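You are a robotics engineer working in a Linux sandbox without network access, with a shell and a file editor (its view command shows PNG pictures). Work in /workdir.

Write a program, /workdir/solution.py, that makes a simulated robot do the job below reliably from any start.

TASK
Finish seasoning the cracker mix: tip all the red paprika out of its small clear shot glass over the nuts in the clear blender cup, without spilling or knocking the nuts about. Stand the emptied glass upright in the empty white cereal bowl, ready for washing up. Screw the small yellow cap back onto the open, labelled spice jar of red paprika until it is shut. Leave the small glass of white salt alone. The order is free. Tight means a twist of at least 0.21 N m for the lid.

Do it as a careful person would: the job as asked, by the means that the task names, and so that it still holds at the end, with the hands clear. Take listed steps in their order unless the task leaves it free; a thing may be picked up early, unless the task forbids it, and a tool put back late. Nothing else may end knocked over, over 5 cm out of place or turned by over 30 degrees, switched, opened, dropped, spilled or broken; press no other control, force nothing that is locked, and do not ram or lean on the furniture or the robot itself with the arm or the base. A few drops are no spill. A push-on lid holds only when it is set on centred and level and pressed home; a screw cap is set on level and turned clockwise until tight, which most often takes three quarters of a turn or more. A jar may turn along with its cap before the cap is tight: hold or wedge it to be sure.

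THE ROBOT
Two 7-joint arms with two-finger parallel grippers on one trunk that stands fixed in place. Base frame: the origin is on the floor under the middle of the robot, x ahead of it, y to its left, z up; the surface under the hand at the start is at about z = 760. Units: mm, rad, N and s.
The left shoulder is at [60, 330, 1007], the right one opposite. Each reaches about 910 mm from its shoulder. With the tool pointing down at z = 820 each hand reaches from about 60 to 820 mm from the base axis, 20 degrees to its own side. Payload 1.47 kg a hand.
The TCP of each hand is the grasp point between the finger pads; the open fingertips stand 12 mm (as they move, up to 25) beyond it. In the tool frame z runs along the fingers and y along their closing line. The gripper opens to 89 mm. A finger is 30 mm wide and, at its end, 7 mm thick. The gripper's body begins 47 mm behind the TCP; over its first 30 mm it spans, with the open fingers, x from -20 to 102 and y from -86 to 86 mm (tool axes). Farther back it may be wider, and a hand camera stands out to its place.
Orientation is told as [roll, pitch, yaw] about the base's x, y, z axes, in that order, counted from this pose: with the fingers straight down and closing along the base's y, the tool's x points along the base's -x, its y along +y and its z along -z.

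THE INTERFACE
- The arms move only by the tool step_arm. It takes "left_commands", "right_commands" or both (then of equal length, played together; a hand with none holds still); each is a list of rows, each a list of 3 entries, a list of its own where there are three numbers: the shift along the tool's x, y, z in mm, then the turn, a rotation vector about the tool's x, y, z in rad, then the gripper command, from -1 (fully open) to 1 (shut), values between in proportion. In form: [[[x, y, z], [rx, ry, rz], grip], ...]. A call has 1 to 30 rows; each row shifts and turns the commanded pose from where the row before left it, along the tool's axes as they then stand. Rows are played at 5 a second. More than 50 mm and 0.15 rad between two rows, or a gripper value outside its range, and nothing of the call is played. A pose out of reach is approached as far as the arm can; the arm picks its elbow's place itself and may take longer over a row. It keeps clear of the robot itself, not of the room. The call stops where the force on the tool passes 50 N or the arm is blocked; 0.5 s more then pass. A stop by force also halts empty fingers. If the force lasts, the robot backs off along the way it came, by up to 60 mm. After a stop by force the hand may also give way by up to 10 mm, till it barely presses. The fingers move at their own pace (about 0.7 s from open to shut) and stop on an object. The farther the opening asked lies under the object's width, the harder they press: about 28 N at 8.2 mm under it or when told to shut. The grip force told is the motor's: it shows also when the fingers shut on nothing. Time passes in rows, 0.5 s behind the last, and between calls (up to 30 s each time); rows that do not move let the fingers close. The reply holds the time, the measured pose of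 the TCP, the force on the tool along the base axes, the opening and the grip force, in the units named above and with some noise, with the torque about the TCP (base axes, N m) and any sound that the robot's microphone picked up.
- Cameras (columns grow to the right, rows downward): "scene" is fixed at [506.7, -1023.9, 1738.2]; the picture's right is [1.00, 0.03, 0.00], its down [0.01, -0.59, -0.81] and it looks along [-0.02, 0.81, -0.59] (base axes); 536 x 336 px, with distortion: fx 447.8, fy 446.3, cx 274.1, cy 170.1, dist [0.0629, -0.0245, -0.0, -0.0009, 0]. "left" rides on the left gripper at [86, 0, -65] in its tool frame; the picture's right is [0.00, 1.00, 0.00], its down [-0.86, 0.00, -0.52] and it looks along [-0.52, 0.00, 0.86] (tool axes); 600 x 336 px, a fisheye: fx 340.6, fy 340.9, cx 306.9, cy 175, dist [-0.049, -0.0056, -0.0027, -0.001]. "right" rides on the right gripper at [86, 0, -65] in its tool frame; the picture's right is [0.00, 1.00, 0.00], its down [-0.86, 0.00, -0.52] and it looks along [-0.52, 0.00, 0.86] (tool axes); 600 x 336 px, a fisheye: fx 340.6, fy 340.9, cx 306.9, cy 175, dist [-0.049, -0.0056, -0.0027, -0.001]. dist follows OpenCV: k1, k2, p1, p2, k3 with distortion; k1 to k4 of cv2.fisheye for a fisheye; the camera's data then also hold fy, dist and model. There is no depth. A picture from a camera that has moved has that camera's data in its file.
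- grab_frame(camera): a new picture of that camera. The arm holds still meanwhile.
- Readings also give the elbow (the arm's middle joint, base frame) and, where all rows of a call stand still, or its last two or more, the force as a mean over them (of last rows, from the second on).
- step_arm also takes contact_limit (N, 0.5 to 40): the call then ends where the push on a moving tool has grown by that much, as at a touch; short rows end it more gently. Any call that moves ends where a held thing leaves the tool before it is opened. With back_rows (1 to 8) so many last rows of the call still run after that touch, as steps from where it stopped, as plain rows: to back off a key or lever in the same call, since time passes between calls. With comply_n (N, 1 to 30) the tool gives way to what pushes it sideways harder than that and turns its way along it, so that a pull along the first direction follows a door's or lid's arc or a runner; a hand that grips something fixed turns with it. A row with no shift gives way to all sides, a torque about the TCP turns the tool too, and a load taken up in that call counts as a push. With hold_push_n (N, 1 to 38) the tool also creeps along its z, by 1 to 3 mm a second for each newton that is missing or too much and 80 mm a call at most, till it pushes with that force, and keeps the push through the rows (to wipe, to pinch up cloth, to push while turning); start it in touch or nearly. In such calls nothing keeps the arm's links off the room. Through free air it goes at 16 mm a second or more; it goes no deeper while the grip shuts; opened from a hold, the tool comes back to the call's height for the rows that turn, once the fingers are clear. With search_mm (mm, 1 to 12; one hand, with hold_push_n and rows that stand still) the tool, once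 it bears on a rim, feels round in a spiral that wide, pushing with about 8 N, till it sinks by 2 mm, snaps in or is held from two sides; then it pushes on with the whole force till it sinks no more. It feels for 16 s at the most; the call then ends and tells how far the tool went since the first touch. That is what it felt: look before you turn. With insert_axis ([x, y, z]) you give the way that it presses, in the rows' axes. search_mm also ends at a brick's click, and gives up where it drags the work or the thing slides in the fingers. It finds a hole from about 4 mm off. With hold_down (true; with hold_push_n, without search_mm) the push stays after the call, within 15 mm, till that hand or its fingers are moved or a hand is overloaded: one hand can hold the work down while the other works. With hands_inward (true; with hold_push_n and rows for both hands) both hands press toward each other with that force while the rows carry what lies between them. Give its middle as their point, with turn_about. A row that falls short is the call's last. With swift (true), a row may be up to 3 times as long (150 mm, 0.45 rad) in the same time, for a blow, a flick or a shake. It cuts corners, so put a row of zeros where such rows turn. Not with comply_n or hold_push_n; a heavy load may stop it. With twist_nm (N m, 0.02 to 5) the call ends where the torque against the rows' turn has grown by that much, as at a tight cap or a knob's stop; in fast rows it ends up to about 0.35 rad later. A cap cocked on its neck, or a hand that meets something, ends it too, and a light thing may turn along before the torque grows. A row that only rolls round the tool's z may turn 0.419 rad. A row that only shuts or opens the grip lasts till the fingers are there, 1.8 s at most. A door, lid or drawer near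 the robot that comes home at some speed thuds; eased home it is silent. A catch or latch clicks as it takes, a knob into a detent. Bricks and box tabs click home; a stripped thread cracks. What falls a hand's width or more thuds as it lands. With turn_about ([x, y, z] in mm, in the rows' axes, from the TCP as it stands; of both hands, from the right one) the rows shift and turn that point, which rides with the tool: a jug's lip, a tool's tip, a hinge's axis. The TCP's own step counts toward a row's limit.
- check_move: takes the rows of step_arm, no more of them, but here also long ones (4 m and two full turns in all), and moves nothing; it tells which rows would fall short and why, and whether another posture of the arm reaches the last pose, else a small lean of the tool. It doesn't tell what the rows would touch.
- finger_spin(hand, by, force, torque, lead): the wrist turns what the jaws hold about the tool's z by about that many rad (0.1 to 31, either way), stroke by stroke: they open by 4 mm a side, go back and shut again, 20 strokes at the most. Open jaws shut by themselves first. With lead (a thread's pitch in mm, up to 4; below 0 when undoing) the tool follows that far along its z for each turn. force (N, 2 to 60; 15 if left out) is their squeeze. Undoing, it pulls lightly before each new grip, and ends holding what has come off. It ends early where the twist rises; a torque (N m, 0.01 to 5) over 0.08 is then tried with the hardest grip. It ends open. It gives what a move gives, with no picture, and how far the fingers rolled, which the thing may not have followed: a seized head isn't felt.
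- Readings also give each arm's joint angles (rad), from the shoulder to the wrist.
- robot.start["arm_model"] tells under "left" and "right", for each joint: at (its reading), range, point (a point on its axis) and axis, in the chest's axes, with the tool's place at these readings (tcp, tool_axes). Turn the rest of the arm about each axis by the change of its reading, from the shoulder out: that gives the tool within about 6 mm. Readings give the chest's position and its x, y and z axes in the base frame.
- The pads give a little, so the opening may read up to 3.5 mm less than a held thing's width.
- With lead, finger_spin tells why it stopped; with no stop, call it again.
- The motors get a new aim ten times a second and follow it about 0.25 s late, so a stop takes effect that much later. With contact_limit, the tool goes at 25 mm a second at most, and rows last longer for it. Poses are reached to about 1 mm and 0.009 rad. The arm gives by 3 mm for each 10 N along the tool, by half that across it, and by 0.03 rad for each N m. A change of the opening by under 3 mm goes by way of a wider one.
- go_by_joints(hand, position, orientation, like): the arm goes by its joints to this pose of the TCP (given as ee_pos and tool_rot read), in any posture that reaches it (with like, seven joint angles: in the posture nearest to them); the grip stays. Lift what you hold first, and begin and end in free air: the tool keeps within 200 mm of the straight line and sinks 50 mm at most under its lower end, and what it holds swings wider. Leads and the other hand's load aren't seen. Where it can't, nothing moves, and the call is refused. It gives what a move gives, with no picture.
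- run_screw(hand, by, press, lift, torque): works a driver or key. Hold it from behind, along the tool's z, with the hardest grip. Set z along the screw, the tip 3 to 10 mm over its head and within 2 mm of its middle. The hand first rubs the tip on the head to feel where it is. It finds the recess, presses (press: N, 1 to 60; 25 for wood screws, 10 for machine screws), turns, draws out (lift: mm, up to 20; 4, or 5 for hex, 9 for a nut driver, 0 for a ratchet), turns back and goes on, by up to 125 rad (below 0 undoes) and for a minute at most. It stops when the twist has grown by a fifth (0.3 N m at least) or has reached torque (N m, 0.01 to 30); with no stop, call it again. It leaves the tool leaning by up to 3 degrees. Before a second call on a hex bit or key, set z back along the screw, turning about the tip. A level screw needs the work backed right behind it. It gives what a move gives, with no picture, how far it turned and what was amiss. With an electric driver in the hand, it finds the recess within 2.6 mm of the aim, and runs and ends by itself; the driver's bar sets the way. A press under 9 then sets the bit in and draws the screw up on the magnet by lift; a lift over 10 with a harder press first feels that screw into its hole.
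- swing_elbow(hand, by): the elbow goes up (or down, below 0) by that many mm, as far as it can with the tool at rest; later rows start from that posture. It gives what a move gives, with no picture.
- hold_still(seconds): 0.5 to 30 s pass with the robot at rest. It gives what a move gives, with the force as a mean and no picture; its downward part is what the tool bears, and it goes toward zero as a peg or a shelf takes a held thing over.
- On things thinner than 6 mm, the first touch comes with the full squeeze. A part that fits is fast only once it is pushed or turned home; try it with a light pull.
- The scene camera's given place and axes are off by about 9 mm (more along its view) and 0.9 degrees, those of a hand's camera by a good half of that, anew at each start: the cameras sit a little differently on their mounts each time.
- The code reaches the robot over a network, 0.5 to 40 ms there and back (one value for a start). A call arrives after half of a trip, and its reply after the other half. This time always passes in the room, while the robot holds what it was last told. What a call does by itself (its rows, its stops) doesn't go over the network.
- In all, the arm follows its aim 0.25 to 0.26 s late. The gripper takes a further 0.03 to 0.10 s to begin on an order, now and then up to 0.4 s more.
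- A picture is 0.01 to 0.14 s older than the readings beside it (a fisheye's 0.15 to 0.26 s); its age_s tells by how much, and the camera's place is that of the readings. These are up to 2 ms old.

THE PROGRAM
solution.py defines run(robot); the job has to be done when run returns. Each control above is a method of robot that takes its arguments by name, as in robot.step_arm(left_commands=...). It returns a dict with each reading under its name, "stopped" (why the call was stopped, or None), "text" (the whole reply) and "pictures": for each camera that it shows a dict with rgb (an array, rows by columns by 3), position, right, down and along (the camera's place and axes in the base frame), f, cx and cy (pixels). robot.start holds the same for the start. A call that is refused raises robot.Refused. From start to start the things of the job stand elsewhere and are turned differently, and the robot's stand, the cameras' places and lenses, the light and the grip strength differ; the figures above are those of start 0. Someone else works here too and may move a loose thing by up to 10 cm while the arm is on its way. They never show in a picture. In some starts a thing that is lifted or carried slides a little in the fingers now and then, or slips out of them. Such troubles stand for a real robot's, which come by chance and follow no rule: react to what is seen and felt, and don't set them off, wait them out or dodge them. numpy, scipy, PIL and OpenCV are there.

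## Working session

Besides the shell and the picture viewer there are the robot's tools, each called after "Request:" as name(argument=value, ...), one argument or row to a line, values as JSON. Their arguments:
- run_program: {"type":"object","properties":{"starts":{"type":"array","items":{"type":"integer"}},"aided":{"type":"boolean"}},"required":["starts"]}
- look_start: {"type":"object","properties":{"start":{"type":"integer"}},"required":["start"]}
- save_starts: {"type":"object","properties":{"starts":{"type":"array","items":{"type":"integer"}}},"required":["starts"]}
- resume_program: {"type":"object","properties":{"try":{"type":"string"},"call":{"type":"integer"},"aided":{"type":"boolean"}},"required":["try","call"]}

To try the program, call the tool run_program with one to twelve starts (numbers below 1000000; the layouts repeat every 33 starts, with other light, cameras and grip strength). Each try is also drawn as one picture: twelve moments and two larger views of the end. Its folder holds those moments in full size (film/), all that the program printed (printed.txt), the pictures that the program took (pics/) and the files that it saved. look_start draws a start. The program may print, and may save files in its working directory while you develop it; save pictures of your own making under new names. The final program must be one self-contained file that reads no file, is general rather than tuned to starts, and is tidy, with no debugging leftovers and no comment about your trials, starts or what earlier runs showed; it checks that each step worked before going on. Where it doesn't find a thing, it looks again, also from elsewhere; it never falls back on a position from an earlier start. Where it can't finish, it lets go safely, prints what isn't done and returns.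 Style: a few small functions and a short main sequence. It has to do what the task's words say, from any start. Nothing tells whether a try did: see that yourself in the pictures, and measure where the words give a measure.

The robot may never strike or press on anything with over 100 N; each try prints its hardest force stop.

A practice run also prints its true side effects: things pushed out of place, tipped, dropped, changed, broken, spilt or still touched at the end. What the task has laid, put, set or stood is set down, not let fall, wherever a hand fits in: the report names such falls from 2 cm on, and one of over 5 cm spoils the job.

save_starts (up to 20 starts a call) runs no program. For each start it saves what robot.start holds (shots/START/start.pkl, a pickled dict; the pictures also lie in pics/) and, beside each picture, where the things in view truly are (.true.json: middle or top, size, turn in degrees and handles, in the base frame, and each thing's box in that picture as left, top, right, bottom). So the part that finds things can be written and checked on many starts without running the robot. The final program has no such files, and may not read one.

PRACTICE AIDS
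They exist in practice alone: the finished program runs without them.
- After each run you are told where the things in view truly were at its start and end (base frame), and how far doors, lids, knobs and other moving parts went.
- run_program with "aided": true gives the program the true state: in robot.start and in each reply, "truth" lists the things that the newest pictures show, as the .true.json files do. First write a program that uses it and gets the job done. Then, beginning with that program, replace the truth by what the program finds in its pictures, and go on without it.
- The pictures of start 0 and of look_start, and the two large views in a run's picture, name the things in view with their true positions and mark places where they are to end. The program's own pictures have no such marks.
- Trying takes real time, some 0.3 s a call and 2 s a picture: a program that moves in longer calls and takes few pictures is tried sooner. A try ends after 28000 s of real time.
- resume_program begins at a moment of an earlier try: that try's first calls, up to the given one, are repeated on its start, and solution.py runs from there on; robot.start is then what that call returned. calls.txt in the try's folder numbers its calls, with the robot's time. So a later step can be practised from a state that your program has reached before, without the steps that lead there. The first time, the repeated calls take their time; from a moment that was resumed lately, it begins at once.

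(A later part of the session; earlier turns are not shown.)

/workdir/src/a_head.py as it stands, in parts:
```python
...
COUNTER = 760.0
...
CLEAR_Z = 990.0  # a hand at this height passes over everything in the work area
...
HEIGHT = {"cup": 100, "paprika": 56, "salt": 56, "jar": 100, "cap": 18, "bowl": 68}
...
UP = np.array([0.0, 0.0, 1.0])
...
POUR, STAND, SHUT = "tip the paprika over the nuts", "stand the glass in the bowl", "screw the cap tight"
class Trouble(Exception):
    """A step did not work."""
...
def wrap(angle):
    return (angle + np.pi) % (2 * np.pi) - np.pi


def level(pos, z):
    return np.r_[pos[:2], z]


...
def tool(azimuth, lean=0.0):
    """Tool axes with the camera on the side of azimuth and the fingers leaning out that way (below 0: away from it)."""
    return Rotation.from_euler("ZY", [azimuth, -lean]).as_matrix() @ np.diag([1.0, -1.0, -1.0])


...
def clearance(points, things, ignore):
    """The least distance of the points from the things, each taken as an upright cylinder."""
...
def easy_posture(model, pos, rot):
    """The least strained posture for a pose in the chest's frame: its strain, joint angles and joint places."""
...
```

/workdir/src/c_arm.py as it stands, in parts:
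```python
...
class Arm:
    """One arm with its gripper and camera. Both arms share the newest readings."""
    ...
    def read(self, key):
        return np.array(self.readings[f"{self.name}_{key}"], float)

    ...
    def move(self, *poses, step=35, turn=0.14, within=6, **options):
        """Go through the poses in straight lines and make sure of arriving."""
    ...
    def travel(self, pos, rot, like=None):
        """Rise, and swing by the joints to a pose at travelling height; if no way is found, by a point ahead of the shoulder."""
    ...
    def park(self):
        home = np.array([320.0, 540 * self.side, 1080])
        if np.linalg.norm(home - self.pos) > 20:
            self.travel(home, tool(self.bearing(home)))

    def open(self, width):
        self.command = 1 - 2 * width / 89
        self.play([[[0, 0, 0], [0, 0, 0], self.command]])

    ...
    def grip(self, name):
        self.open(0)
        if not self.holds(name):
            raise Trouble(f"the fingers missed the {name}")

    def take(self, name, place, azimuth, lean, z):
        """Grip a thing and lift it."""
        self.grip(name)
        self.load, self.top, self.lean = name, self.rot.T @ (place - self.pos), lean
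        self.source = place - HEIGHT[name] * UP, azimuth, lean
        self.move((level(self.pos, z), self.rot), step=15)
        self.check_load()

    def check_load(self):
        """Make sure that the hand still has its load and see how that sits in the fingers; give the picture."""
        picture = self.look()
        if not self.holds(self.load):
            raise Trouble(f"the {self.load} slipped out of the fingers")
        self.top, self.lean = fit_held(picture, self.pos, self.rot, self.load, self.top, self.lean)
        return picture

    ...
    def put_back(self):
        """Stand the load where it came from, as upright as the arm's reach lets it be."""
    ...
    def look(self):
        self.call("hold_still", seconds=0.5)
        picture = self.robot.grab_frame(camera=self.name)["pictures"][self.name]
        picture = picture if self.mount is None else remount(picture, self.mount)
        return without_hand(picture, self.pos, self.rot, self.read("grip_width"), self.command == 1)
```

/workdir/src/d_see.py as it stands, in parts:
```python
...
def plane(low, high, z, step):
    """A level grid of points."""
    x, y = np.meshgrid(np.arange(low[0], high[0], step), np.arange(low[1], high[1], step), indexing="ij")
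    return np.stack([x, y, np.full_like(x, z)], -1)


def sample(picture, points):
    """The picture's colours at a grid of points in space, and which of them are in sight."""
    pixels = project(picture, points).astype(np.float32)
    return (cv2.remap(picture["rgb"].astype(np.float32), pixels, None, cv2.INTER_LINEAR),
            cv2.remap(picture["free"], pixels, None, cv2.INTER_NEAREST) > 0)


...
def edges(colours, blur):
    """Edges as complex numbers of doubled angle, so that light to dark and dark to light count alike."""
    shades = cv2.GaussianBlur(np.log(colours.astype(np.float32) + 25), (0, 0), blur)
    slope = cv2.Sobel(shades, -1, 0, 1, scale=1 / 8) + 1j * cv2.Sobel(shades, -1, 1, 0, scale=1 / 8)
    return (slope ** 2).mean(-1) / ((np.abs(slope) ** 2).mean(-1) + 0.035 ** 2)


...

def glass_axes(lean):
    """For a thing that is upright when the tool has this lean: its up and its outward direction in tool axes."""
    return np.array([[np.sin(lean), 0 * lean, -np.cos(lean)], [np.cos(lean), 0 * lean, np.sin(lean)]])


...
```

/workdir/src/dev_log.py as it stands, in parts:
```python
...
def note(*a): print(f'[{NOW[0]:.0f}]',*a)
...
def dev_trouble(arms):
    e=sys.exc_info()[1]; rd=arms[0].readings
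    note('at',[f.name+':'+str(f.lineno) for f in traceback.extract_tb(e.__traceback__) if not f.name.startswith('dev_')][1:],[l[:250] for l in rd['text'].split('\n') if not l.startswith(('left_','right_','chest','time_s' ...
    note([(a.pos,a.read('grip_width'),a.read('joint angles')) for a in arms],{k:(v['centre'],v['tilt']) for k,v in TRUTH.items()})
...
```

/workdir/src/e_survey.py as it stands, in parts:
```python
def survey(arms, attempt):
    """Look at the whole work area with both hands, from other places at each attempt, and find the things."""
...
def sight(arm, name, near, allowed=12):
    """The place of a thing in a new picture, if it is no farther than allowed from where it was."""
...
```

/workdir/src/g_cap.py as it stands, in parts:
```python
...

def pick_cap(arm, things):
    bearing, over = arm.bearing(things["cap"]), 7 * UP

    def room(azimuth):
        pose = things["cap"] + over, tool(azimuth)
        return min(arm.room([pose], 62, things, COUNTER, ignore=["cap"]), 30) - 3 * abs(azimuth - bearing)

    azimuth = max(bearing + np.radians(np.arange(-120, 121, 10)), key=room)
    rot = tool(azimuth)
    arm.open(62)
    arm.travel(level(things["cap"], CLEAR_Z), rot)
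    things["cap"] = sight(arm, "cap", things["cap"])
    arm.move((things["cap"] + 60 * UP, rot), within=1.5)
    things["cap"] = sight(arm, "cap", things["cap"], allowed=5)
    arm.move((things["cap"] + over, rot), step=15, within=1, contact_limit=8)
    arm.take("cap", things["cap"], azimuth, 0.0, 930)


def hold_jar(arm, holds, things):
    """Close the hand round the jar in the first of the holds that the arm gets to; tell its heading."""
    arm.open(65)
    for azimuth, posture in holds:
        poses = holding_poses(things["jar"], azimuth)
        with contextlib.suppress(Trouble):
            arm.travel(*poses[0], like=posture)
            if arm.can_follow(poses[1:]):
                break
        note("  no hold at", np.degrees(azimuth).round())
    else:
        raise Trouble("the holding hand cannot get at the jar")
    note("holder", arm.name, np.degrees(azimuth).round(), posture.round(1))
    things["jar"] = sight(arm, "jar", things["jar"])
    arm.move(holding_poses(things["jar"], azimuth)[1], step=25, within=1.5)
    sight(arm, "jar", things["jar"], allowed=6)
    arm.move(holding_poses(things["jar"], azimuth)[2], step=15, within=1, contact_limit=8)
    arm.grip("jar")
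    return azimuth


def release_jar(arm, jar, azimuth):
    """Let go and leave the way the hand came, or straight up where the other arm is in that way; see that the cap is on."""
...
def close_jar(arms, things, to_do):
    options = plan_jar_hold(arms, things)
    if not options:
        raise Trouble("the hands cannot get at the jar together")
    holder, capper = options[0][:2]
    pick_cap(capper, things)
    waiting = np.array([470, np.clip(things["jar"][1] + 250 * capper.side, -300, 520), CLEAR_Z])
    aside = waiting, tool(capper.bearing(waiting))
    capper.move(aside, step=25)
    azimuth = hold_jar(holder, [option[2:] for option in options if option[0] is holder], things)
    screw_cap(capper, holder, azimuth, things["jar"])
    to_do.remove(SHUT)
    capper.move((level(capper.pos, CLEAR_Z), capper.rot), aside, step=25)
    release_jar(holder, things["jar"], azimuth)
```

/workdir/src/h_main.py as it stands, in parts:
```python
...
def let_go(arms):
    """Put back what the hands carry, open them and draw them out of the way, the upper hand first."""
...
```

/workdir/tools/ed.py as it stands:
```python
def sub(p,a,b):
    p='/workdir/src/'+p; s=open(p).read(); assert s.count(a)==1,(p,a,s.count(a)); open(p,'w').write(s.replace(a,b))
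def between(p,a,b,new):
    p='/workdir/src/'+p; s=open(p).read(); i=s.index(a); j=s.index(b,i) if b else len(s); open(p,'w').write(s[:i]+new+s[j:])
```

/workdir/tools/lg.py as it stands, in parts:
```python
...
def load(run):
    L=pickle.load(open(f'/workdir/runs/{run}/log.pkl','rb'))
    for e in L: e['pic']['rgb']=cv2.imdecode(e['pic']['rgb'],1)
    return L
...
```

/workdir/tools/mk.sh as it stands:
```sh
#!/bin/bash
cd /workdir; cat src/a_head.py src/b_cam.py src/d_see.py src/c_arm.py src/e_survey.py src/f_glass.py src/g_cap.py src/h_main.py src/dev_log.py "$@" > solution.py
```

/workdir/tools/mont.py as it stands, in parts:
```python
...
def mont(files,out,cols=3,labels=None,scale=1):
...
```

```bash
cd /workdir; ls runs | tail -30; ls runs/033_start215; cat runs/033_start215/printed.txt | head -30; grep -n "" runs/033_start215/calls.txt | sed -n 95,150p | cut -c1-150; cat exp/e12.py; cat tools/lg.py tools/mont.py
```

```text
030_start217
030_start218
030_start219
030_start220
030_start221
030_start222
030_start223
031_start215
032_start215
032_start222
032_start300
032_start301
032_start302
032_start303
032_start304
032_start305
032_start306
032_start307
032_start308
032_start309
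033_start215
033_start301
033_start308
033_start310
033_start311
033_start312
033_start313
033_start314
033_start315
033_start316
calls.txt
film
film.png
full.txt
log.pkl
pics
printed.txt
solution.py
Trouble: the cap slipped out of the fingers
[179] at ['close_jar:837', 'pick_cap:726', 'take:479', 'check_load:485'] []
[235] missing {'paprika': 0.13}
Trouble: the left arm was stopped: stopped in row 4 (left hand): the force on the tool changed by as much as was asked; the commanded pose now lies on the row's line, as far along as the tool got
[255] at ['close_jar:837', 'pick_cap:725', 'move:421'] ["left joints allow a turn about the tool's z of: [2.618, -4.712]", "stopped in row 4 (left hand): the force on the tool changed by as much as was asked; the commanded pose now lies on the row's line, as f
[311] missing {'paprika': 0.14}
Trouble: the left arm was stopped: stopped in row 4 (left hand): the force on the tool changed by as much as was asked; the commanded pose now lies on the row's line, as far along as the tool got
[336] at ['close_jar:837', 'pick_cap:725', 'move:421'] ["left joints allow a turn about the tool's z of: [1.745, -5.585]", "stopped in row 4 (left hand): the force on the tool changed by as much as was asked; the commanded pose now lies on the row's line, as f
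[393] missing {'paprika': 0.13}
Trouble: the left arm was stopped: stopped in row 4 (left hand): the force on the tool changed by as much as was asked; the commanded pose now lies on the row's line, as far along as the tool got
[416] at ['close_jar:837', 'pick_cap:725', 'move:421'] ["left joints allow a turn about the tool's z of: [2.618, -4.712]", "stopped in row 4 (left hand): the force on the tool changed by as much as was asked; the commanded pose now lies on the row's line, as f
Not done: screw the cap tight
95:95 164.8 s hold_still
96:96 164.8 s grab_frame
97:97 167.2 s step_arm
98:98 167.9 s step_arm
99:99 168.9 s hold_still
100:100 169.0 s grab_frame
101:101 171.6 s step_arm
102:102 172.4 s step_arm
103:103 173.9 s step_arm
104:104 175.0 s step_arm
105:105 177.5 s step_arm
106:106 178.6 s hold_still
107:107 178.6 s grab_frame
108:108 179.8 s step_arm
109:109 180.9 s step_arm
110:110 183.1 s go_by_joints
111:111 186.7 s go_by_joints
112:112 187.8 s hold_still
113:113 187.8 s grab_frame
114:114 190.5 s go_by_joints
115:115 191.6 s hold_still
116:116 191.6 s grab_frame
117:117 193.3 s go_by_joints
118:118 194.4 s hold_still
119:119 194.4 s grab_frame
120:120 195.9 s go_by_joints
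121:121 197.0 s hold_still
122:122 197.0 s grab_frame
123:123 199.9 s go_by_joints
124:124 200.9 s hold_still
125:125 201.0 s grab_frame
126:126 202.9 s step_arm
127:127 205.3 s go_by_joints
128:128 206.3 s hold_still
129:129 206.3 s grab_frame
130:130 209.0 s go_by_joints
131:131 212.6 s go_by_joints
132:132 213.6 s hold_still
133:133 213.7 s grab_frame
134:134 216.5 s go_by_joints
135:135 217.5 s hold_still
136:136 217.6 s grab_frame
137:137 219.5 s go_by_joints
138:138 220.5 s hold_still
139:139 220.6 s grab_frame
140:140 222.2 s go_by_joints
141:141 223.2 s hold_still
142:142 223.2 s grab_frame
143:143 225.6 s go_by_joints
144:144 226.6 s hold_still
145:145 226.7 s grab_frame
146:146 228.4 s step_arm
147:147 230.5 s go_by_joints
148:148 231.5 s hold_still
149:149 231.6 s grab_frame
150:150 234.6 s go_by_joints

def run(robot):
    readings=dict(robot.start)
    arms=[Arm(robot,n,readings) for n in('left','right')]; h=arms[1]; h.command=1-2*65/89
    print(h.pos,h.read('joint angles'),h.read('elbow'),arms[0].pos,arms[0].read('elbow'))
    az=np.arctan2(h.rot[1,2],h.rot[0,2]); print(np.degrees(az))
    P=holding_poses(np.array([415,250,860.]),az)
    print(robot.check_move(right_commands=h.rows(P[1::-1],20,0.14))['text'])
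    h.play(h.rows(P[1::-1],20,0.14)); print(readings['text'])
    print(robot.check_move(right_commands=h.rows([(level(h.pos,990),h.rot)],35,0.14))['text'])
import pickle,cv2,numpy as np,sys
def load(run):
    L=pickle.load(open(f'/workdir/runs/{run}/log.pkl','rb'))
    for e in L: e['pic']['rgb']=cv2.imdecode(e['pic']['rgb'],1)
    return L
if __name__=='__main__':
    sys.path.insert(0,'/workdir/tools'); from mont import mont
    L=load(sys.argv[1]); a=int(sys.argv[2]) if len(sys.argv)>2 else 0; b=int(sys.argv[3]) if len(sys.argv)>3 else 99
    for i,e in list(enumerate(L))[a:b]: print(i,e['time'],e['hand'],e['tag'][:2],e['pos'],{k:v['centre'] for k,v in e['truth'].items() if k in('bowl','paprika','cap')})
    mont([e['pic']['rgb'][...,::-1] for e in L[a:b]],'/workdir/view/a.png',3,[f"{i} {e['tag'][0]} {e['tag'][1]}" for i,e in list(enumerate(L))[a:b]])
import sys,cv2,numpy as np
def mont(files,out,cols=3,labels=None,scale=1):
    ims=[cv2.imread(f) if isinstance(f,str) else f for f in files]
    H=max(i.shape[0] for i in ims);W=max(i.shape[1] for i in ims)
    rows=(len(ims)+cols-1)//cols
    M=np.zeros((rows*H,cols*W,3),np.uint8)
    for k,i in enumerate(ims):
        y,x=k//cols*H,k%cols*W
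        M[y:y+i.shape[0],x:x+i.shape[1]]=i
        if labels: cv2.putText(M,str(labels[k]),(x+4,y+16),0,0.55,(0,255,255),2)
    if scale!=1: M=cv2.resize(M,None,fx=scale,fy=scale,interpolation=cv2.INTER_CUBIC)
    cv2.imwrite(out,M)
if __name__=='__main__':
    out=sys.argv[1]; cols=int(sys.argv[2]); mont(sys.argv[3:],out,cols,[f.split('/')[-1] for f in sys.argv[3:]])
```

```bash
cd /workdir; python3 - <<'E'
import sys; sys.path.insert(0,'tools')
from lg import load; from mont import mont
ims=[];lab=[]
for run in ('033_start215','026_start165','026_start154'):
    L=load(run)
    idx=[i for i,e in enumerate(L) if 'pick_cap' in e['tag']]
    print(run,[(i,round(L[i]['time']),L[i]['hand'],L[i]['tag'][:2],L[i]['pos'].round().tolist()) for i in idx])
    print({k:(v['centre'],v['tilt']) for k,v in L[-1]['truth'].items()})
    for i in idx[:6]:
        ims.append(L[i]['pic']['rgb'][...,::-1]); lab.append(f'{run} {i}')
mont(ims,'view/a.png',3,lab)
E
```

```text
033_start215 [(23, 165, 'left', ['sight', 'pick_cap'], [522.0, 20.0, 990.0]), (24, 169, 'left', ['sight', 'pick_cap'], [521.0, 20.0, 837.0]), (25, 179, 'left', ['check_load', 'take'], [518.0, 18.0, 928.0]), (38, 250, 'left', ['sight', 'pick_cap'], [598.0, 110.0, 990.0]), (39, 252, 'left', ['sight', 'pick_cap'], [598.0, 110.0, 839.0]), (52, 329, 'left', ['sight', 'pick_cap'], [598.0, 112.0, 990.0]), (53, 333, 'left', ['sight', 'pick_cap'], [597.0, 109.0, 839.0]), (66, 410, 'left', ['sight', 'pick_cap'], [598.0, 112.0, 991.0]), (67, 414, 'left', ['sight', 'pick_cap'], [598.0, 109.0, 838.0])]
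{'paprika': ([429.0, -323.0, 796.0], 0), 'cup': ([748.0, 101.0, 838.0], 0), 'bowl': ([432.0, -322.0, 794], 0), 'jar': ([415.0, 250.0, 810.0], 0), 'salt': ([669.0, 176.0, 816.0], 0), 'cap': ([596.0, 107.0, 769.0], 180)}
026_start165 [(23, 156, 'left', ['sight', 'pick_cap'], [521.0, 19.0, 990.0]), (24, 160, 'left', ['sight', 'pick_cap'], [521.0, 19.0, 838.0]), (25, 168, 'left', ['check_load', 'take'], [521.0, 19.0, 930.0]), (38, 240, 'left', ['sight', 'pick_cap'], [467.0, 308.0, 990.0]), (39, 243, 'left', ['sight', 'pick_cap'], [467.0, 307.0, 838.0]), (40, 252, 'left', ['check_load', 'take'], [468.0, 306.0, 930.0]), (57, 384, 'left', ['sight', 'pick_cap'], [469.0, 308.0, 991.0]), (58, 387, 'left', ['sight', 'pick_cap'], [468.0, 308.0, 838.0]), (59, 396, 'left', ['check_load', 'take'], [467.0, 305.0, 931.0]), (76, 516, 'left', ['sight', 'pick_cap'], [500.0, 308.0, 991.0]), (77, 520, 'left', ['sight', 'pick_cap'], [500.0, 306.0, 838.0]), (78, 528, 'left', ['check_load', 'take'], [500.0, 304.0, 928.0])]
{'paprika': ([391.0, -160.0, 796.0], 0), 'cup': ([748.0, 101.0, 838.0], 0), 'bowl': ([387.0, -163.0, 794.0], 0), 'jar': ([332.0, 167.0, 810.0], 0), 'cap': ([504.0, 421.0, 769.0], 0), 'salt': ([669.0, 176.0, 816.0], 0)}
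026_start154 [(23, 159, 'left', ['sight', 'pick_cap'], [471.0, 19.0, 990.0]), (24, 162, 'left', ['sight', 'pick_cap'], [471.0, 20.0, 838.0]), (25, 169, 'left', ['check_load', 'take'], [470.0, 20.0, 930.0])]
{'paprika': ([398.0, -123.0, 796.0], 0), 'cup': ([698.0, 101.0, 838.0], 0), 'bowl': ([397.0, -123.0, 794], 0), 'jar': ([321.0, 356.0, 810.0], 0), 'salt': ([619.0, 176.0, 816.0], 0), 'cap': ([425.0, -51.0, 780.0], 90)}
```

View /workdir/view/a.png

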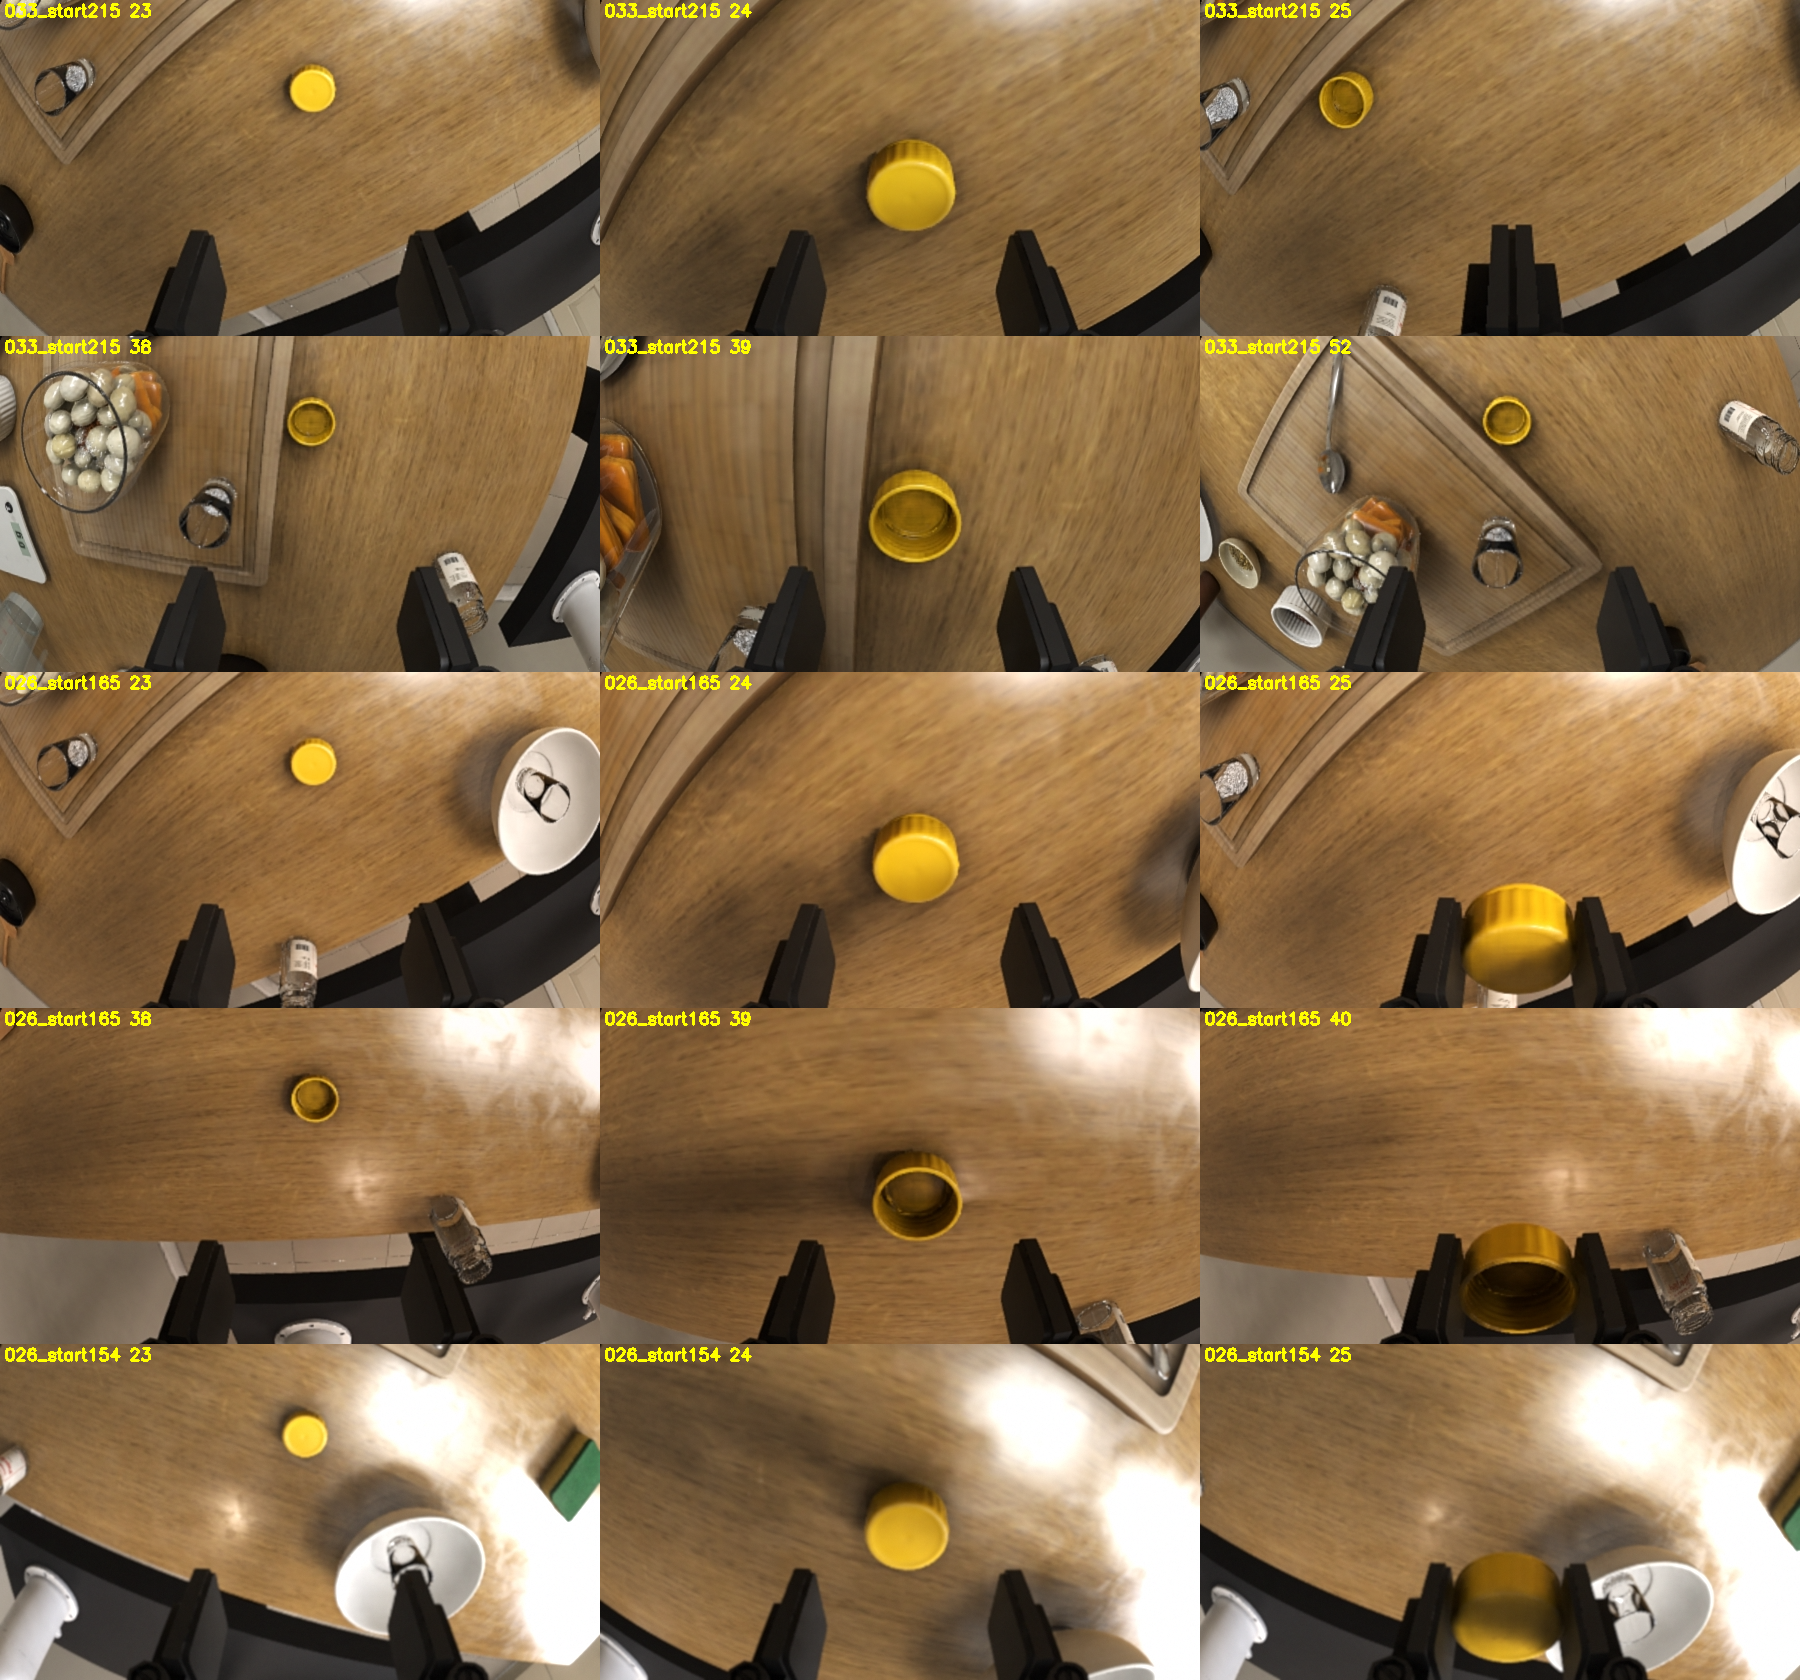

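```bash
cd /workdir; for d in runs/02[0-9]_* runs/03*; do t=$(grep -h "^Trouble" $d/printed.txt 2>/dev/null | cut -c9-70 | head -2 | tr '\n' ';'); e=$(grep -hE "^(Done|Not done)" $d/printed.txt | tail -1| cut -c1-50); [ -n "$t" ] && echo "$(basename $d) |$t | $e"; done; ls -d runs/02[0-9]_* runs/03* | wc -l
```

```text
020_start132 | the left arm was stopped: stopped in row 3 (left hand): the f; | Done
020_start136 | the left arm was stopped: stopped in row 8 (left hand): the h; not found: paprika; | Not done: tip the paprika over the nuts, stand the
020_start149 | the right arm fell 68 mm short; | Done
022_start197 | the right arm was stopped: stopped in row 8 (right hand): the; | Done
023_start206 | the glass cannot be tipped over the cup; no hand can get at the paprika glass; | Not done: tip the paprika over the nuts, stand the
026_start154 | the left arm was stopped: stopped in row 9 (left hand): the h; not found: cap; | Not done: screw the cap tight
026_start165 | the left arm was stopped: stopped in row 14 (left hand): the ; the cap does not go over the neck; | Not done: screw the cap tight
027_start11 | the cap does not go over the neck; the cap does not go over the neck; | Done
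027_start25 | the cap does not go over the neck; | Done
027_start30 | the cap does not go over the neck; the cap does not go over the neck; | Not done: screw the cap tight
030_start215 | the right arm fell 73 mm short; | Done
030_start222 | the cap is not where it should be; the cap is not where it should be; | Not done: screw the cap tight
032_start215 | the right arm fell 90 mm short; | Done
032_start308 | the right arm fell 43 mm short; | Done
033_start215 | the cap slipped out of the fingers; the left arm was stopped: stopped in row 4 (left hand): the f; | Not done: screw the cap tight
91
```

```bash
cd /workdir; cat tools/mock.py | head -60; ls shots | head -5; python3 - <<'E'
import sys,pickle,numpy as np
exec(open('src/a_head.py').read())
S=pickle.load(open('shots/0/start.pkl','rb'))
np.set_printoptions(suppress=True,precision=2,linewidth=200)
ch=np.array(S['chest position'])
for name,side in(('left',1),('right',-1)):
    m=S['arm_model'][name]; print(name,m['range'])
    for M in ([450,0,1000],[520,0,1000],[450,0,1080],[400,0,1050]):
        M=np.array(M,float)
        for lean in (90,):
            R=tool(-side*np.pi/2,np.radians(lean))
            for roll in (0,90,-90):
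                rot=R@Rotation.from_euler('z',roll,degrees=True).as_matrix()
                o=[]
                for back in (0,130):
                    s,a,p=easy_posture(m,M-back*rot[:,2]-ch,rot); o.append((round(s,1),a))
                print(M,roll,'cam',rot[:,0].round(1),o)
E
```

```text
"""dry run with a kinematic stand-in, to catch python errors"""
import sys,os; sys.path[:0]=['/workdir','/workdir/tools']
import solution as S, numpy as np, pickle
from scipy.spatial.transform import Rotation as Ro
from plans import layout
s=int(sys.argv[1]); _,TH=layout(s); start=pickle.load(open(f'/workdir/shots/{s}/start.pkl','rb')); os.chdir('/tmp')
class R:
    class Refused(Exception): pass
    def __init__(m):
        m.start=start; m.r={k:v for k,v in start.items() if k!='pictures'}; m.r.update(stopped=None,text='')
    def pose(m,h): return np.array(m.r[h+'_ee_pos'],float),Ro.from_euler('xyz',m.r[h+'_tool_rot']).as_matrix()@S.FINGERS_DOWN
    def set(m,h,p,R): m.r[h+'_ee_pos']=list(p); m.r[h+'_tool_rot']=list(Ro.from_matrix(R@S.FINGERS_DOWN).as_euler('xyz'))
    def step_arm(m,**k):
        m.r['stopped']=None; m.r['time_s']+=1
        for h in('left','right'):
            rows=k.get(h+'_commands',[]); assert len(rows)<=30
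            for i,(d,w,g) in enumerate(rows):
                assert np.linalg.norm(d)<=50 and np.linalg.norm(w)<=.15 and -1<=g<=1
                p,R=m.pose(h); m.set(h,p+R@d,R@Ro.from_rotvec(w).as_matrix()); m.r[h+'_grip_width']=max(40,(1-g)*44.5)
                if k.get('contact_limit',9)<5 and i>13: m.r['stopped']='touch'; break
                if abs(w[2]-.04)<1e-9: m.r[h+'_torque']=[0,0,m.r[h+'_torque'][2]+.2]
        return dict(m.r)
    def go_by_joints(m,hand,position,orientation,like=None): m.r[hand+'_ee_pos']=position; m.r[hand+'_tool_rot']=orientation; m.r['stopped']=None; return dict(m.r)
    def hold_still(m,seconds): m.r['stopped']=None; return dict(m.r)
    def check_move(m,**k): return dict(text='every row is in reach')
    def grab_frame(m,camera):
        p,R=m.pose(camera); q=dict(start['pictures'][camera],position=p+R@[86,0,-65],right=R[:,1],down=R@[-.857,0,-.515],along=R@[-.515,0,.857]); return dict(m.r,pictures={camera:q})
pre='_' if hasattr(S,'_locate') else ''
def wrap(name,f):
    o=getattr(S,pre+name if hasattr(S,pre+name) else name)
    def g(*a,**k):
        if name not in done: done.add(name); o(*a,**k)
        return f(*a,**k)
    setattr(S,pre+name if hasattr(S,pre+name) else name,g)
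done={'calibrate','find_all'}
wrap('calibrate',lambda p:np.zeros(6)); wrap('find_all',lambda *p:dict(TH)); wrap('locate',lambda p,n,near,r:(near,1.)); RED=[0,1]; wrap('red_share' if pre else 'redness_inside',lambda *a:RED.pop())
wrap('fit' if pre else 'fit_held',lambda p,a,b,n,t,l:(t,l))
if pre: S.SCORES.update({n:1 for n in TH})
S.run(R())
0
1
10
11
12
left [[-3.05433, 3.05433], [-2.02458, 2.05949], [-3.05433, 3.05433], [-0.05236, 3.15905], [-3.05433, 3.05433], [-1.65806, 3.10669], [-3.05433, 3.05433]]
[ 450.    0. 1000.] 0 cam [ 0. -0.  1.] [(np.float64(-0.8), array([ 0.25,  0.13, -0.02,  2.38,  1.76,  1.43, -2.52])), (np.float64(-0.8), array([-0.14,  0.11,  0.01,  2.4 ,  1.46,  1.65, -2.52]))]
[ 450.    0. 1000.] 90 cam [-1. -0.  0.] [(np.float64(-0.8), array([ 0.25,  0.13, -0.01,  2.38,  1.76,  1.43,  2.19])), (np.float64(-0.8), array([-0.16,  0.11,  0.03,  2.4 ,  1.46,  1.65,  2.2 ]))]
[ 450.    0. 1000.] -90 cam [1. 0. 0.] [(np.float64(-0.8), array([ 0.23,  0.13,  0.  ,  2.38,  1.76,  1.43, -0.95])), (np.float64(-0.8), array([-0.14,  0.11,  0.  ,  2.4 ,  1.46,  1.65, -0.94]))]
[ 520.    0. 1000.] 0 cam [ 0. -0.  1.] [(np.float64(-0.7), array([ 0.23,  0.31, -0.03,  2.13,  1.73,  1.45, -2.45])), (np.float64(-0.7), array([-0.13,  0.3 ,  0.02,  2.15,  1.48,  1.64, -2.45]))]
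[ 520.    0. 1000.] 90 cam [-1. -0.  0.] [(np.float64(-0.7), array([ 0.21,  0.31, -0.01,  2.13,  1.73,  1.44,  2.26])), (np.float64(-0.7), array([-0.17,  0.3 ,  0.06,  2.15,  1.47,  1.63,  2.26]))]
[ 520.    0. 1000.] -90 cam [1. 0. 0.] [(np.float64(-0.7), array([ 0.23,  0.31, -0.04,  2.13,  1.73,  1.45, -0.88])), (np.float64(-0.7), array([-0.11,  0.3 , -0.01,  2.15,  1.48,  1.64, -0.88]))]
[ 450.    0. 1080.] 0 cam [ 0. -0.  1.] [(np.float64(-0.8), array([ 0.25, -0.05, -0.01,  2.35,  1.74,  1.39, -2.32])), (np.float64(-0.8), array([-0.13, -0.07, -0.01,  2.38,  1.48,  1.67, -2.31]))]
[ 450.    0. 1080.] 90 cam [-1. -0.  0.] [(np.float64(-0.8), array([ 0.26, -0.05, -0.01,  2.35,  1.74,  1.39,  2.4 ])), (np.float64(-0.8), array([-0.13, -0.07, -0.01,  2.38,  1.48,  1.67,  2.4 ]))]
[ 450.    0. 1080.] -90 cam [1. 0. 0.] [(np.float64(-0.8), array([ 0.25, -0.05, -0.  ,  2.35,  1.74,  1.39, -0.75])), (np.float64(-0.8), array([-0.14, -0.07, -0.  ,  2.38,  1.48,  1.67, -0.74]))]
[ 400.    0. 1050.] 0 cam [ 0. -0.  1.] [(np.float64(-0.8), array([ 0.27, -0.14,  0.01,  2.53,  1.78,  1.38, -2.41])), (np.float64(-0.8), array([-0.15, -0.17, -0.01,  2.56,  1.45,  1.68, -2.4 ]))]
[ 400.    0. 1050.] 90 cam [-1. -0.  0.] [(np.float64(-0.8), array([ 0.29, -0.14, -0.01,  2.53,  1.78,  1.38,  2.3 ])), (np.float64(-0.8), array([-0.15, -0.17, -0.01,  2.56,  1.45,  1.68,  2.31]))]
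[ 400.    0. 1050.] -90 cam [1. 0. 0.] [(np.float64(-0.8), array([ 0.29, -0.14, -0.01,  2.53,  1.78,  1.38, -0.84])), (np.float64(-0.8), array([-0.17, -0.17,  0.01,  2.56,  1.45,  1.68, -0.83]))]
right [[-3.05433, 3.05433], [-2.02458, 2.05949], [-3.05433, 3.05433], [-0.05236, 3.15905], [-3.05433, 3.05433], [-1.65806, 3.10669], [-3.05433, 3.05433]]
[ 450.    0. 1000.] 0 cam [0. 0. 1.] [(np.float64(-0.8), array([ 0.25,  0.13, -0.02,  2.38,  1.76,  1.43, -2.52])), (np.float64(-0.8), array([-0.14,  0.11,  0.01,  2.4 ,  1.46,  1.65, -2.52]))]
[ 450.    0. 1000.] 90 cam [ 1. -0.  0.] [(np.float64(-0.8), array([ 0.23,  0.13,  0.  ,  2.38,  1.76,  1.43, -0.95])), (np.float64(-0.8), array([-0.14,  0.11,  0.  ,  2.4 ,  1.46,  1.65, -0.94]))]
[ 450.    0. 1000.] -90 cam [-1.  0.  0.] [(np.float64(-0.8), array([ 0.25,  0.13, -0.01,  2.38,  1.76,  1.43,  2.19])), (np.float64(-0.8), array([-0.16,  0.11,  0.03,  2.4 ,  1.46,  1.65,  2.2 ]))]
[ 520.    0. 1000.] 0 cam [0. 0. 1.] [(np.float64(-0.7), array([ 0.23,  0.31, -0.03,  2.13,  1.73,  1.45, -2.45])), (np.float64(-0.7), array([-0.13,  0.3 ,  0.02,  2.15,  1.48,  1.64, -2.45]))]
[ 520.    0. 1000.] 90 cam [ 1. -0.  0.] [(np.float64(-0.7), array([ 0.23,  0.31, -0.04,  2.13,  1.73,  1.45, -0.88])), (np.float64(-0.7), array([-0.11,  0.3 , -0.01,  2.15,  1.48,  1.64, -0.88]))]
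[ 520.    0. 1000.] -90 cam [-1.  0.  0.] [(np.float64(-0.7), array([ 0.21,  0.31, -0.01,  2.13,  1.72,  1.44,  2.26])), (np.float64(-0.7), array([-0.17,  0.3 ,  0.06,  2.15,  1.47,  1.63,  2.26]))]
[ 450.    0. 1080.] 0 cam [0. 0. 1.] [(np.float64(-0.8), array([ 0.25, -0.05, -0.01,  2.35,  1.73,  1.39, -2.32])), (np.float64(-0.8), array([-0.13, -0.07, -0.01,  2.38,  1.48,  1.67, -2.31]))]
[ 450.    0. 1080.] 90 cam [ 1. -0.  0.] [(np.float64(-0.8), array([ 0.25, -0.05, -0.  ,  2.35,  1.74,  1.39, -0.75])), (np.float64(-0.8), array([-0.14, -0.07, -0.  ,  2.38,  1.48,  1.67, -0.74]))]
[ 450.    0. 1080.] -90 cam [-1.  0.  0.] [(np.float64(-0.8), array([ 0.25, -0.05, -0.01,  2.35,  1.73,  1.39,  2.4 ])), (np.float64(-0.8), array([-0.13, -0.07, -0.01,  2.38,  1.48,  1.67,  2.4 ]))]
[ 400.    0. 1050.] 0 cam [0. 0. 1.] [(np.float64(-0.8), array([ 0.27, -0.14,  0.01,  2.53,  1.78,  1.38, -2.41])), (np.float64(-0.8), array([-0.16, -0.17, -0.01,  2.56,  1.45,  1.68, -2.4 ]))]
[ 400.    0. 1050.] 90 cam [ 1. -0.  0.] [(np.float64(-0.8), array([ 0.29, -0.14, -0.01,  2.53,  1.78,  1.38, -0.84])), (np.float64(-0.8), array([-0.17, -0.17,  0.01,  2.56,  1.45,  1.68, -0.83]))]
[ 400.    0. 1050.] -90 cam [-1.  0.  0.] [(np.float64(-0.8), array([ 0.3 , -0.14, -0.01,  2.53,  1.78,  1.38,  2.3 ])), (np.float64(-0.8), array([-0.15, -0.17, -0.01,  2.56,  1.45,  1.68,  2.31]))]
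```

```bash
cd /workdir; cp -r src exp/src_v3; python3 - <<'E'
import sys; sys.path.insert(0,'tools')
from ed import *
sub('d_see.py','''def glass_axes(lean):''','''def is_hollow(picture, cap):
    """Whether the cap shows the edges of its inside rather than its smooth top."""
    return np.abs(edges(sample(picture, plane(cap - 10, cap + 10, cap[2], 0.5))[0], 0.8)).mean() > 0.18


def glass_axes(lean):''')
between('g_cap.py','def pick_cap(','def hold_jar(','''def pick_cap(arm, things):
    """Grip the cap and lift it, with the hand square to the board if a finger lands on that; tell if it lay mouth up."""
    bearing, over = arm.bearing(things["cap"]), 7 * UP

    def room(azimuth):
        pose = things["cap"] + over, tool(azimuth)
        return min(arm.room([pose], 62, things, COUNTER, ignore=["cap"]), 30) - 3 * abs(wrap(azimuth - bearing))

    arm.open(62)
    for choices in (bearing + np.radians(np.arange(-120, 121, 10)), (0, np.pi), (np.pi / 2, -np.pi / 2)):
        azimuth = max(choices, key=room)
        arm.travel(level(things["cap"], CLEAR_Z), tool(azimuth))
        things["cap"] = sight(arm, "cap", things["cap"])
        arm.move((things["cap"] + 60 * UP, tool(azimuth)), within=1.5)
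        things["cap"] = sight(arm, "cap", things["cap"], allowed=5)
        mouth_up = is_hollow(arm.look(), things["cap"])
        note("pick cap", np.degrees(azimuth).round(), mouth_up)
        try:
            arm.move((things["cap"] + over, tool(azimuth)), step=15, within=1, contact_limit=8)
        except Trouble:
            continue
        arm.take("cap", things["cap"], azimuth, 0.0, 930)
        return mouth_up
    raise Trouble("the fingers cannot get down round the cap")


def turn_over(giver, taker, things):
    """Pass the cap from hand to hand, face to face, and stand it mouth down on the freest spot of the counter."""
    giver.travel(np.array([450.0, 0, CLEAR_Z]), tool(-giver.side * np.pi / 2, np.pi / 2))
    giver.check_load()
    top = giver.pos + giver.rot @ (giver.top - HEIGHT["cap"] * glass_axes(giver.lean)[0])
    rot = tool(-taker.side * np.pi / 2, np.pi / 2) @ Rotation.from_euler("z", -taker.side * np.pi / 2).as_matrix()
    taker.open(57)
    taker.travel(top - 130 * rot[:, 2], rot)
    taker.move((top - 7 * rot[:, 2], rot), step=15, within=1, contact_limit=8)
    note("handover", taker.pos, giver.pos, top, taker.read("force"))
    taker.grip("cap")
    note("handover", taker.read("force"), giver.read("force"))
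    giver.open(57)
    spots = plane((340, -80), (470, 90), COUNTER, 20).reshape(-1, 3)
    spot = max(spots, key=lambda spot: clearance(spot[None], things, ["cap"]))
    giver.load, taker.load, taker.top, taker.lean = None, "cap", taker.rot.T @ (top - taker.pos), 0.0
    taker.source, things["cap"] = (spot, 0.0, 0.0), spot + HEIGHT["cap"] * UP
    giver.move((giver.pos - 130 * giver.rot[:, 2], giver.rot), step=20)
    giver.park()
    taker.travel(level(spot, CLEAR_Z), tool(0))
    taker.check_load()
    taker.put_back()
    taker.park()


''')
sub('g_cap.py','''    pick_cap(capper, things)
''','''    if pick_cap(capper, things):
        turn_over(capper, holder, things)
        if pick_cap(capper, things):
            raise Trouble("the cap still lies mouth up")
''')
E
cat > exp/e13.py <<'E'

_run0=_run
def _run(robot):
    readings = dict(robot.start)
    arms = [Arm(robot, name, readings) for name in ("left", "right")]
    for a in arms: a.open(89)
    to_do, things, surveys = [SHUT], None, itertools.count()
    for _ in range(2):
        if SHUT not in to_do: break
        try:
            things = things or survey(arms, next(surveys))
            close_jar(arms, things, to_do)
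        except Trouble as trouble:
            print(f"Trouble: {trouble}")
            dev_trouble(arms)
            things = None
        let_go(arms)
    print(f"Not done: {', '.join(to_do)}" if to_do else "Done")
E
bash tools/mk.sh exp/e13.py; python3 -c "import solution"; grep -n "" runs/026_start165/calls.txt | sed -n 98,112p | cut -c1-100
```

```text
98:98 158.4 s step_arm
99:99 159.5 s hold_still
100:100 159.5 s grab_frame
101:101 162.1 s step_arm
102:102 163.0 s step_arm
103:103 164.1 s step_arm
104:104 166.6 s step_arm
105:105 167.6 s hold_still
106:106 167.6 s grab_frame
107:107 171.1 s step_arm
108:108 172.2 s step_arm
109:109 174.2 s go_by_joints
110:110 177.8 s go_by_joints
111:111 178.8 s hold_still
112:112 178.8 s grab_frame
```

Request:
resume_program(
  try="033_start215",
  call=110,
  aided=true,
)

```text
start 215: the program ran to its end; ended at 446 s after 185 calls; force stops 0; side effects: none; picture: runs/034_start215/film.png
truly, at the start (base frame, mm): paprika glass middle [773.0, 221.0, 816.0], turned 93.0 degrees; blender cup middle [748.0, 101.0, 838.0], turned -90.0 degrees; bowl top [432.0, -322.0, 768.0], turned 14.0 degrees; spice jar middle [415.0, 250.0, 810.0], turned -70.0 degrees; cereal bowl middle [432.0, -322.0, 794.0], turned 14.0 degrees
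truly, at the end (base frame, mm): paprika glass middle [429.0, -323.0, 796.0], turned 93.0 degrees; blender cup middle [748.0, 101.0, 838.0], turned -90.0 degrees; bowl top [432.0, -322.0, 768.0], turned 14.0 degrees; spice jar middle [415.0, 250.0, 810.0], turned -70.0 degrees; lid middle [415.0, 250.0, 855.0], turned 87.0 degrees; salt glass middle [669.0, 176.0, 816.0], turned -90.0 degrees; cereal bowl middle [432.0, -322.0, 794.0], turned 14.0 degrees; blender beater middle [660.0, 520.0, 788.0], turned to -0.0 degrees (shut 0.0, open 360.0); black blender lid middle [660.0, 520.0, 783.0], turned -70.0 degrees
truly, parts that move: blender beater turns from 0 (shut) to 360 (open) degrees: -0 at the start, -0 to -0 on the way, -0 at the end; dehydrator heat dial turns from 0 (shut) to 300 (open) degrees: 0 at the start, 0 to 0 on the way, 0 at the end; pulse button slides from 0 (shut) to 3 (open) mm: -0 at the start, -0 to -0 on the way, -0 at the end; blender switch turns from 0 (shut) to 60 (open) degrees: 0 at the start, 0 to 0 on the way, 0 at the end
solution.py:744: UserWarning: Gimbal lock detected. Setting third angle to zero since it is not possible to uniquely determine all angles.
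  giver.travel(np.array([450.0, 0, CLEAR_Z]), tool(-giver.side * np.pi / 2, np.pi / 2))
[238] missing {'paprika': 0.14}
[376] search [-0.8   0.15  8.2 ] 5.732425110798658 stopped in row 5 (left hand): it sank and bears again, or is held from two sides; the commanded pose is now the measured one
[435] way out True True
Done
```

```bash
cd /workdir; cut -c1-220 runs/034_start215/full.txt | head -70
```

```text
[238] missing {'paprika': 0.14}
[238] found {'cap': (0.72, [1.5, 3.5, 0.0]), 'bowl': (0.64, [0.5, 2.0, 0.0]), 'cup': (0.38, [5.5, -2.5, 0.0]), 'salt': (0.43, [0.5, 0.5, 0.0]), 'jar': (0.33, [1.0, 0.0, 0.0])}
[256] #12 locate cap ['sight', 'pick_cap'] score 0.61 shift 1.5 err [1.5 2. ]
[260] #13 locate cap ['sight', 'pick_cap'] score 0.61 shift 1.1 err [0.5 1.5]
[262] pick cap -82.0 True
[270] #15 locate cap ['sight', 'pick_cap'] score 0.64 shift 1.4 err [1.5 2.5]
[273] #16 locate cap ['sight', 'pick_cap'] score 0.63 shift 1.1 err [2.  1.5]
[274] pick cap 180.0 True
[281]    . tool 0 w 38.6 f 28.1 true [ 2.96  0.39 10.41] tilt 178
[282] #18 held cap centre [ 0.3   0.   11.36] lean 2 true [ 3.18  0.59 10.61] tilt 178 tool 0
[284]    . tool 0 w 38.6 f 27.7 true [ 3.42 -0.09 10.19] tilt 178
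[288] #19 held cap centre [1.43 0.   6.39] lean -0 true [3.19 0.16 9.  ] tilt 91 tool 90
[299] handover [449.9 -21.8 993. ] [450.1  -0.1 990.8] [450.13 -15.39 992.24] [ 0.2  0.2 -0.5]
[300] handover [-1.2 -0.9  2.4] [ 0.1  0.6 -2.8]
[301]    . tool 90 w 56.8 f 0.1 true [1.7  0.47 8.2 ] tilt 91
[310] #20 held cap centre [ 0.77  0.   14.21] lean -1 true [-0.1  -0.16 14.  ] tilt 2 tool 0
[312]    . tool 1 w 39.2 f 27.8 true [ 0.13  0.1  13.5 ] tilt 2
[314]    . tool 1 w 39.2 f 28.6 true [-0.19 -0.3  13.3 ] tilt 2
[318]    . tool 1 w 39.2 f 28.0 true [ 0.02 -0.1  13.6 ] tilt 2
[318] set down [-0.3 -0.1  1.4]
[319]    . tool 1 w 57.0 f 0.1 true [ 0.05 -0.1  15.5 ] tilt 0
[329] #21 locate cap ['sight', 'pick_cap'] score 0.56 shift 0.0 err [1. 0.]
[333] #22 locate cap ['sight', 'pick_cap'] score 0.56 shift 0.7 err [ 0.5 -0.5]
[334] pick cap -50.0 False
[342]    . tool 0 w 38.8 f 27.0 true [-0.9  -0.13 15.1 ] tilt 0
[343] #24 held cap centre [-0.32 -0.   15.8 ] lean 0 true [-0.9  -0.13 15.7 ] tilt 0 tool 0
[348]    . tool 0 w 38.8 f 27.4 true [-0.68  0.27 14.  ] tilt 1
[352] holder right 10.0 [ 1.3  0.9  0.1  1.7 -1.8  1.2  2.6]
[353] #25 locate jar ['sight', 'hold_jar'] score 0.31 shift 1.0 err [0. 0.]
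[357] #26 locate jar ['sight', 'hold_jar'] score 0.29 shift 2.1 err [-2.  -0.5]
[364]    . tool 0 w 38.3 f 27.1 true [-0.51 -0.3  10.2 ] tilt 1
[366] #27 locate jar ['sight', 'seat_cap'] score 0.28 shift 1.1 err [ 1.  -0.5]
[367]    . tool 0 w 38.3 f 27.0 true [ 0.02  0.   10.5 ] tilt 1
[368] #28 held cap centre [-0.02  0.   11.46] lean -2 true [ 0.   0.  10.9] tilt 1 tool 0
[369]    . tool 0 w 38.3 f 25.9 true [-0.42  0.03 10.1 ] tilt 1
[370]    . tool 0 w 38.3 f 26.1 true [-1.2   0.04 10.3 ] tilt 1
[371]    . tool 0 w 38.3 f 26.6 true [-0.24  0.87 10.6 ] tilt 1
[373]    . tool 0 w 38.3 f 26.5 true [-0.43  0.46 10.7 ] tilt 1
[373] touch [-1.4  -0.15 19.7 ] 17.23402216582258
[376]    . tool 0 w 38.3 f 26.9 true [-0.52 -0.49 10.2 ] tilt 0
[376] search [-0.8   0.15  8.2 ] 5.732425110798658 stopped in row 5 (left hand): it sank and bears again, or is held from two sides; the commanded pose is now the measured one
[419] #29 held cap centre [ 0.78  0.   17.66] lean -2 true [ 0.25 -0.31 17.  ] tilt 0 tool 0
[419] turned 253.0 3.3333333333333712 -0.03333333333333338
[430] tighten 0.0 [0.   0.22 0.22 0.32 0.32] [ 0.03 -0.02  0.34] [ 0.    0.03 -0.31]
[435] way out True True
[439] #30 locate cap ['sight', 'release_jar'] score 0.51 shift 2.1 err [-2.  -0.5]
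Done
```

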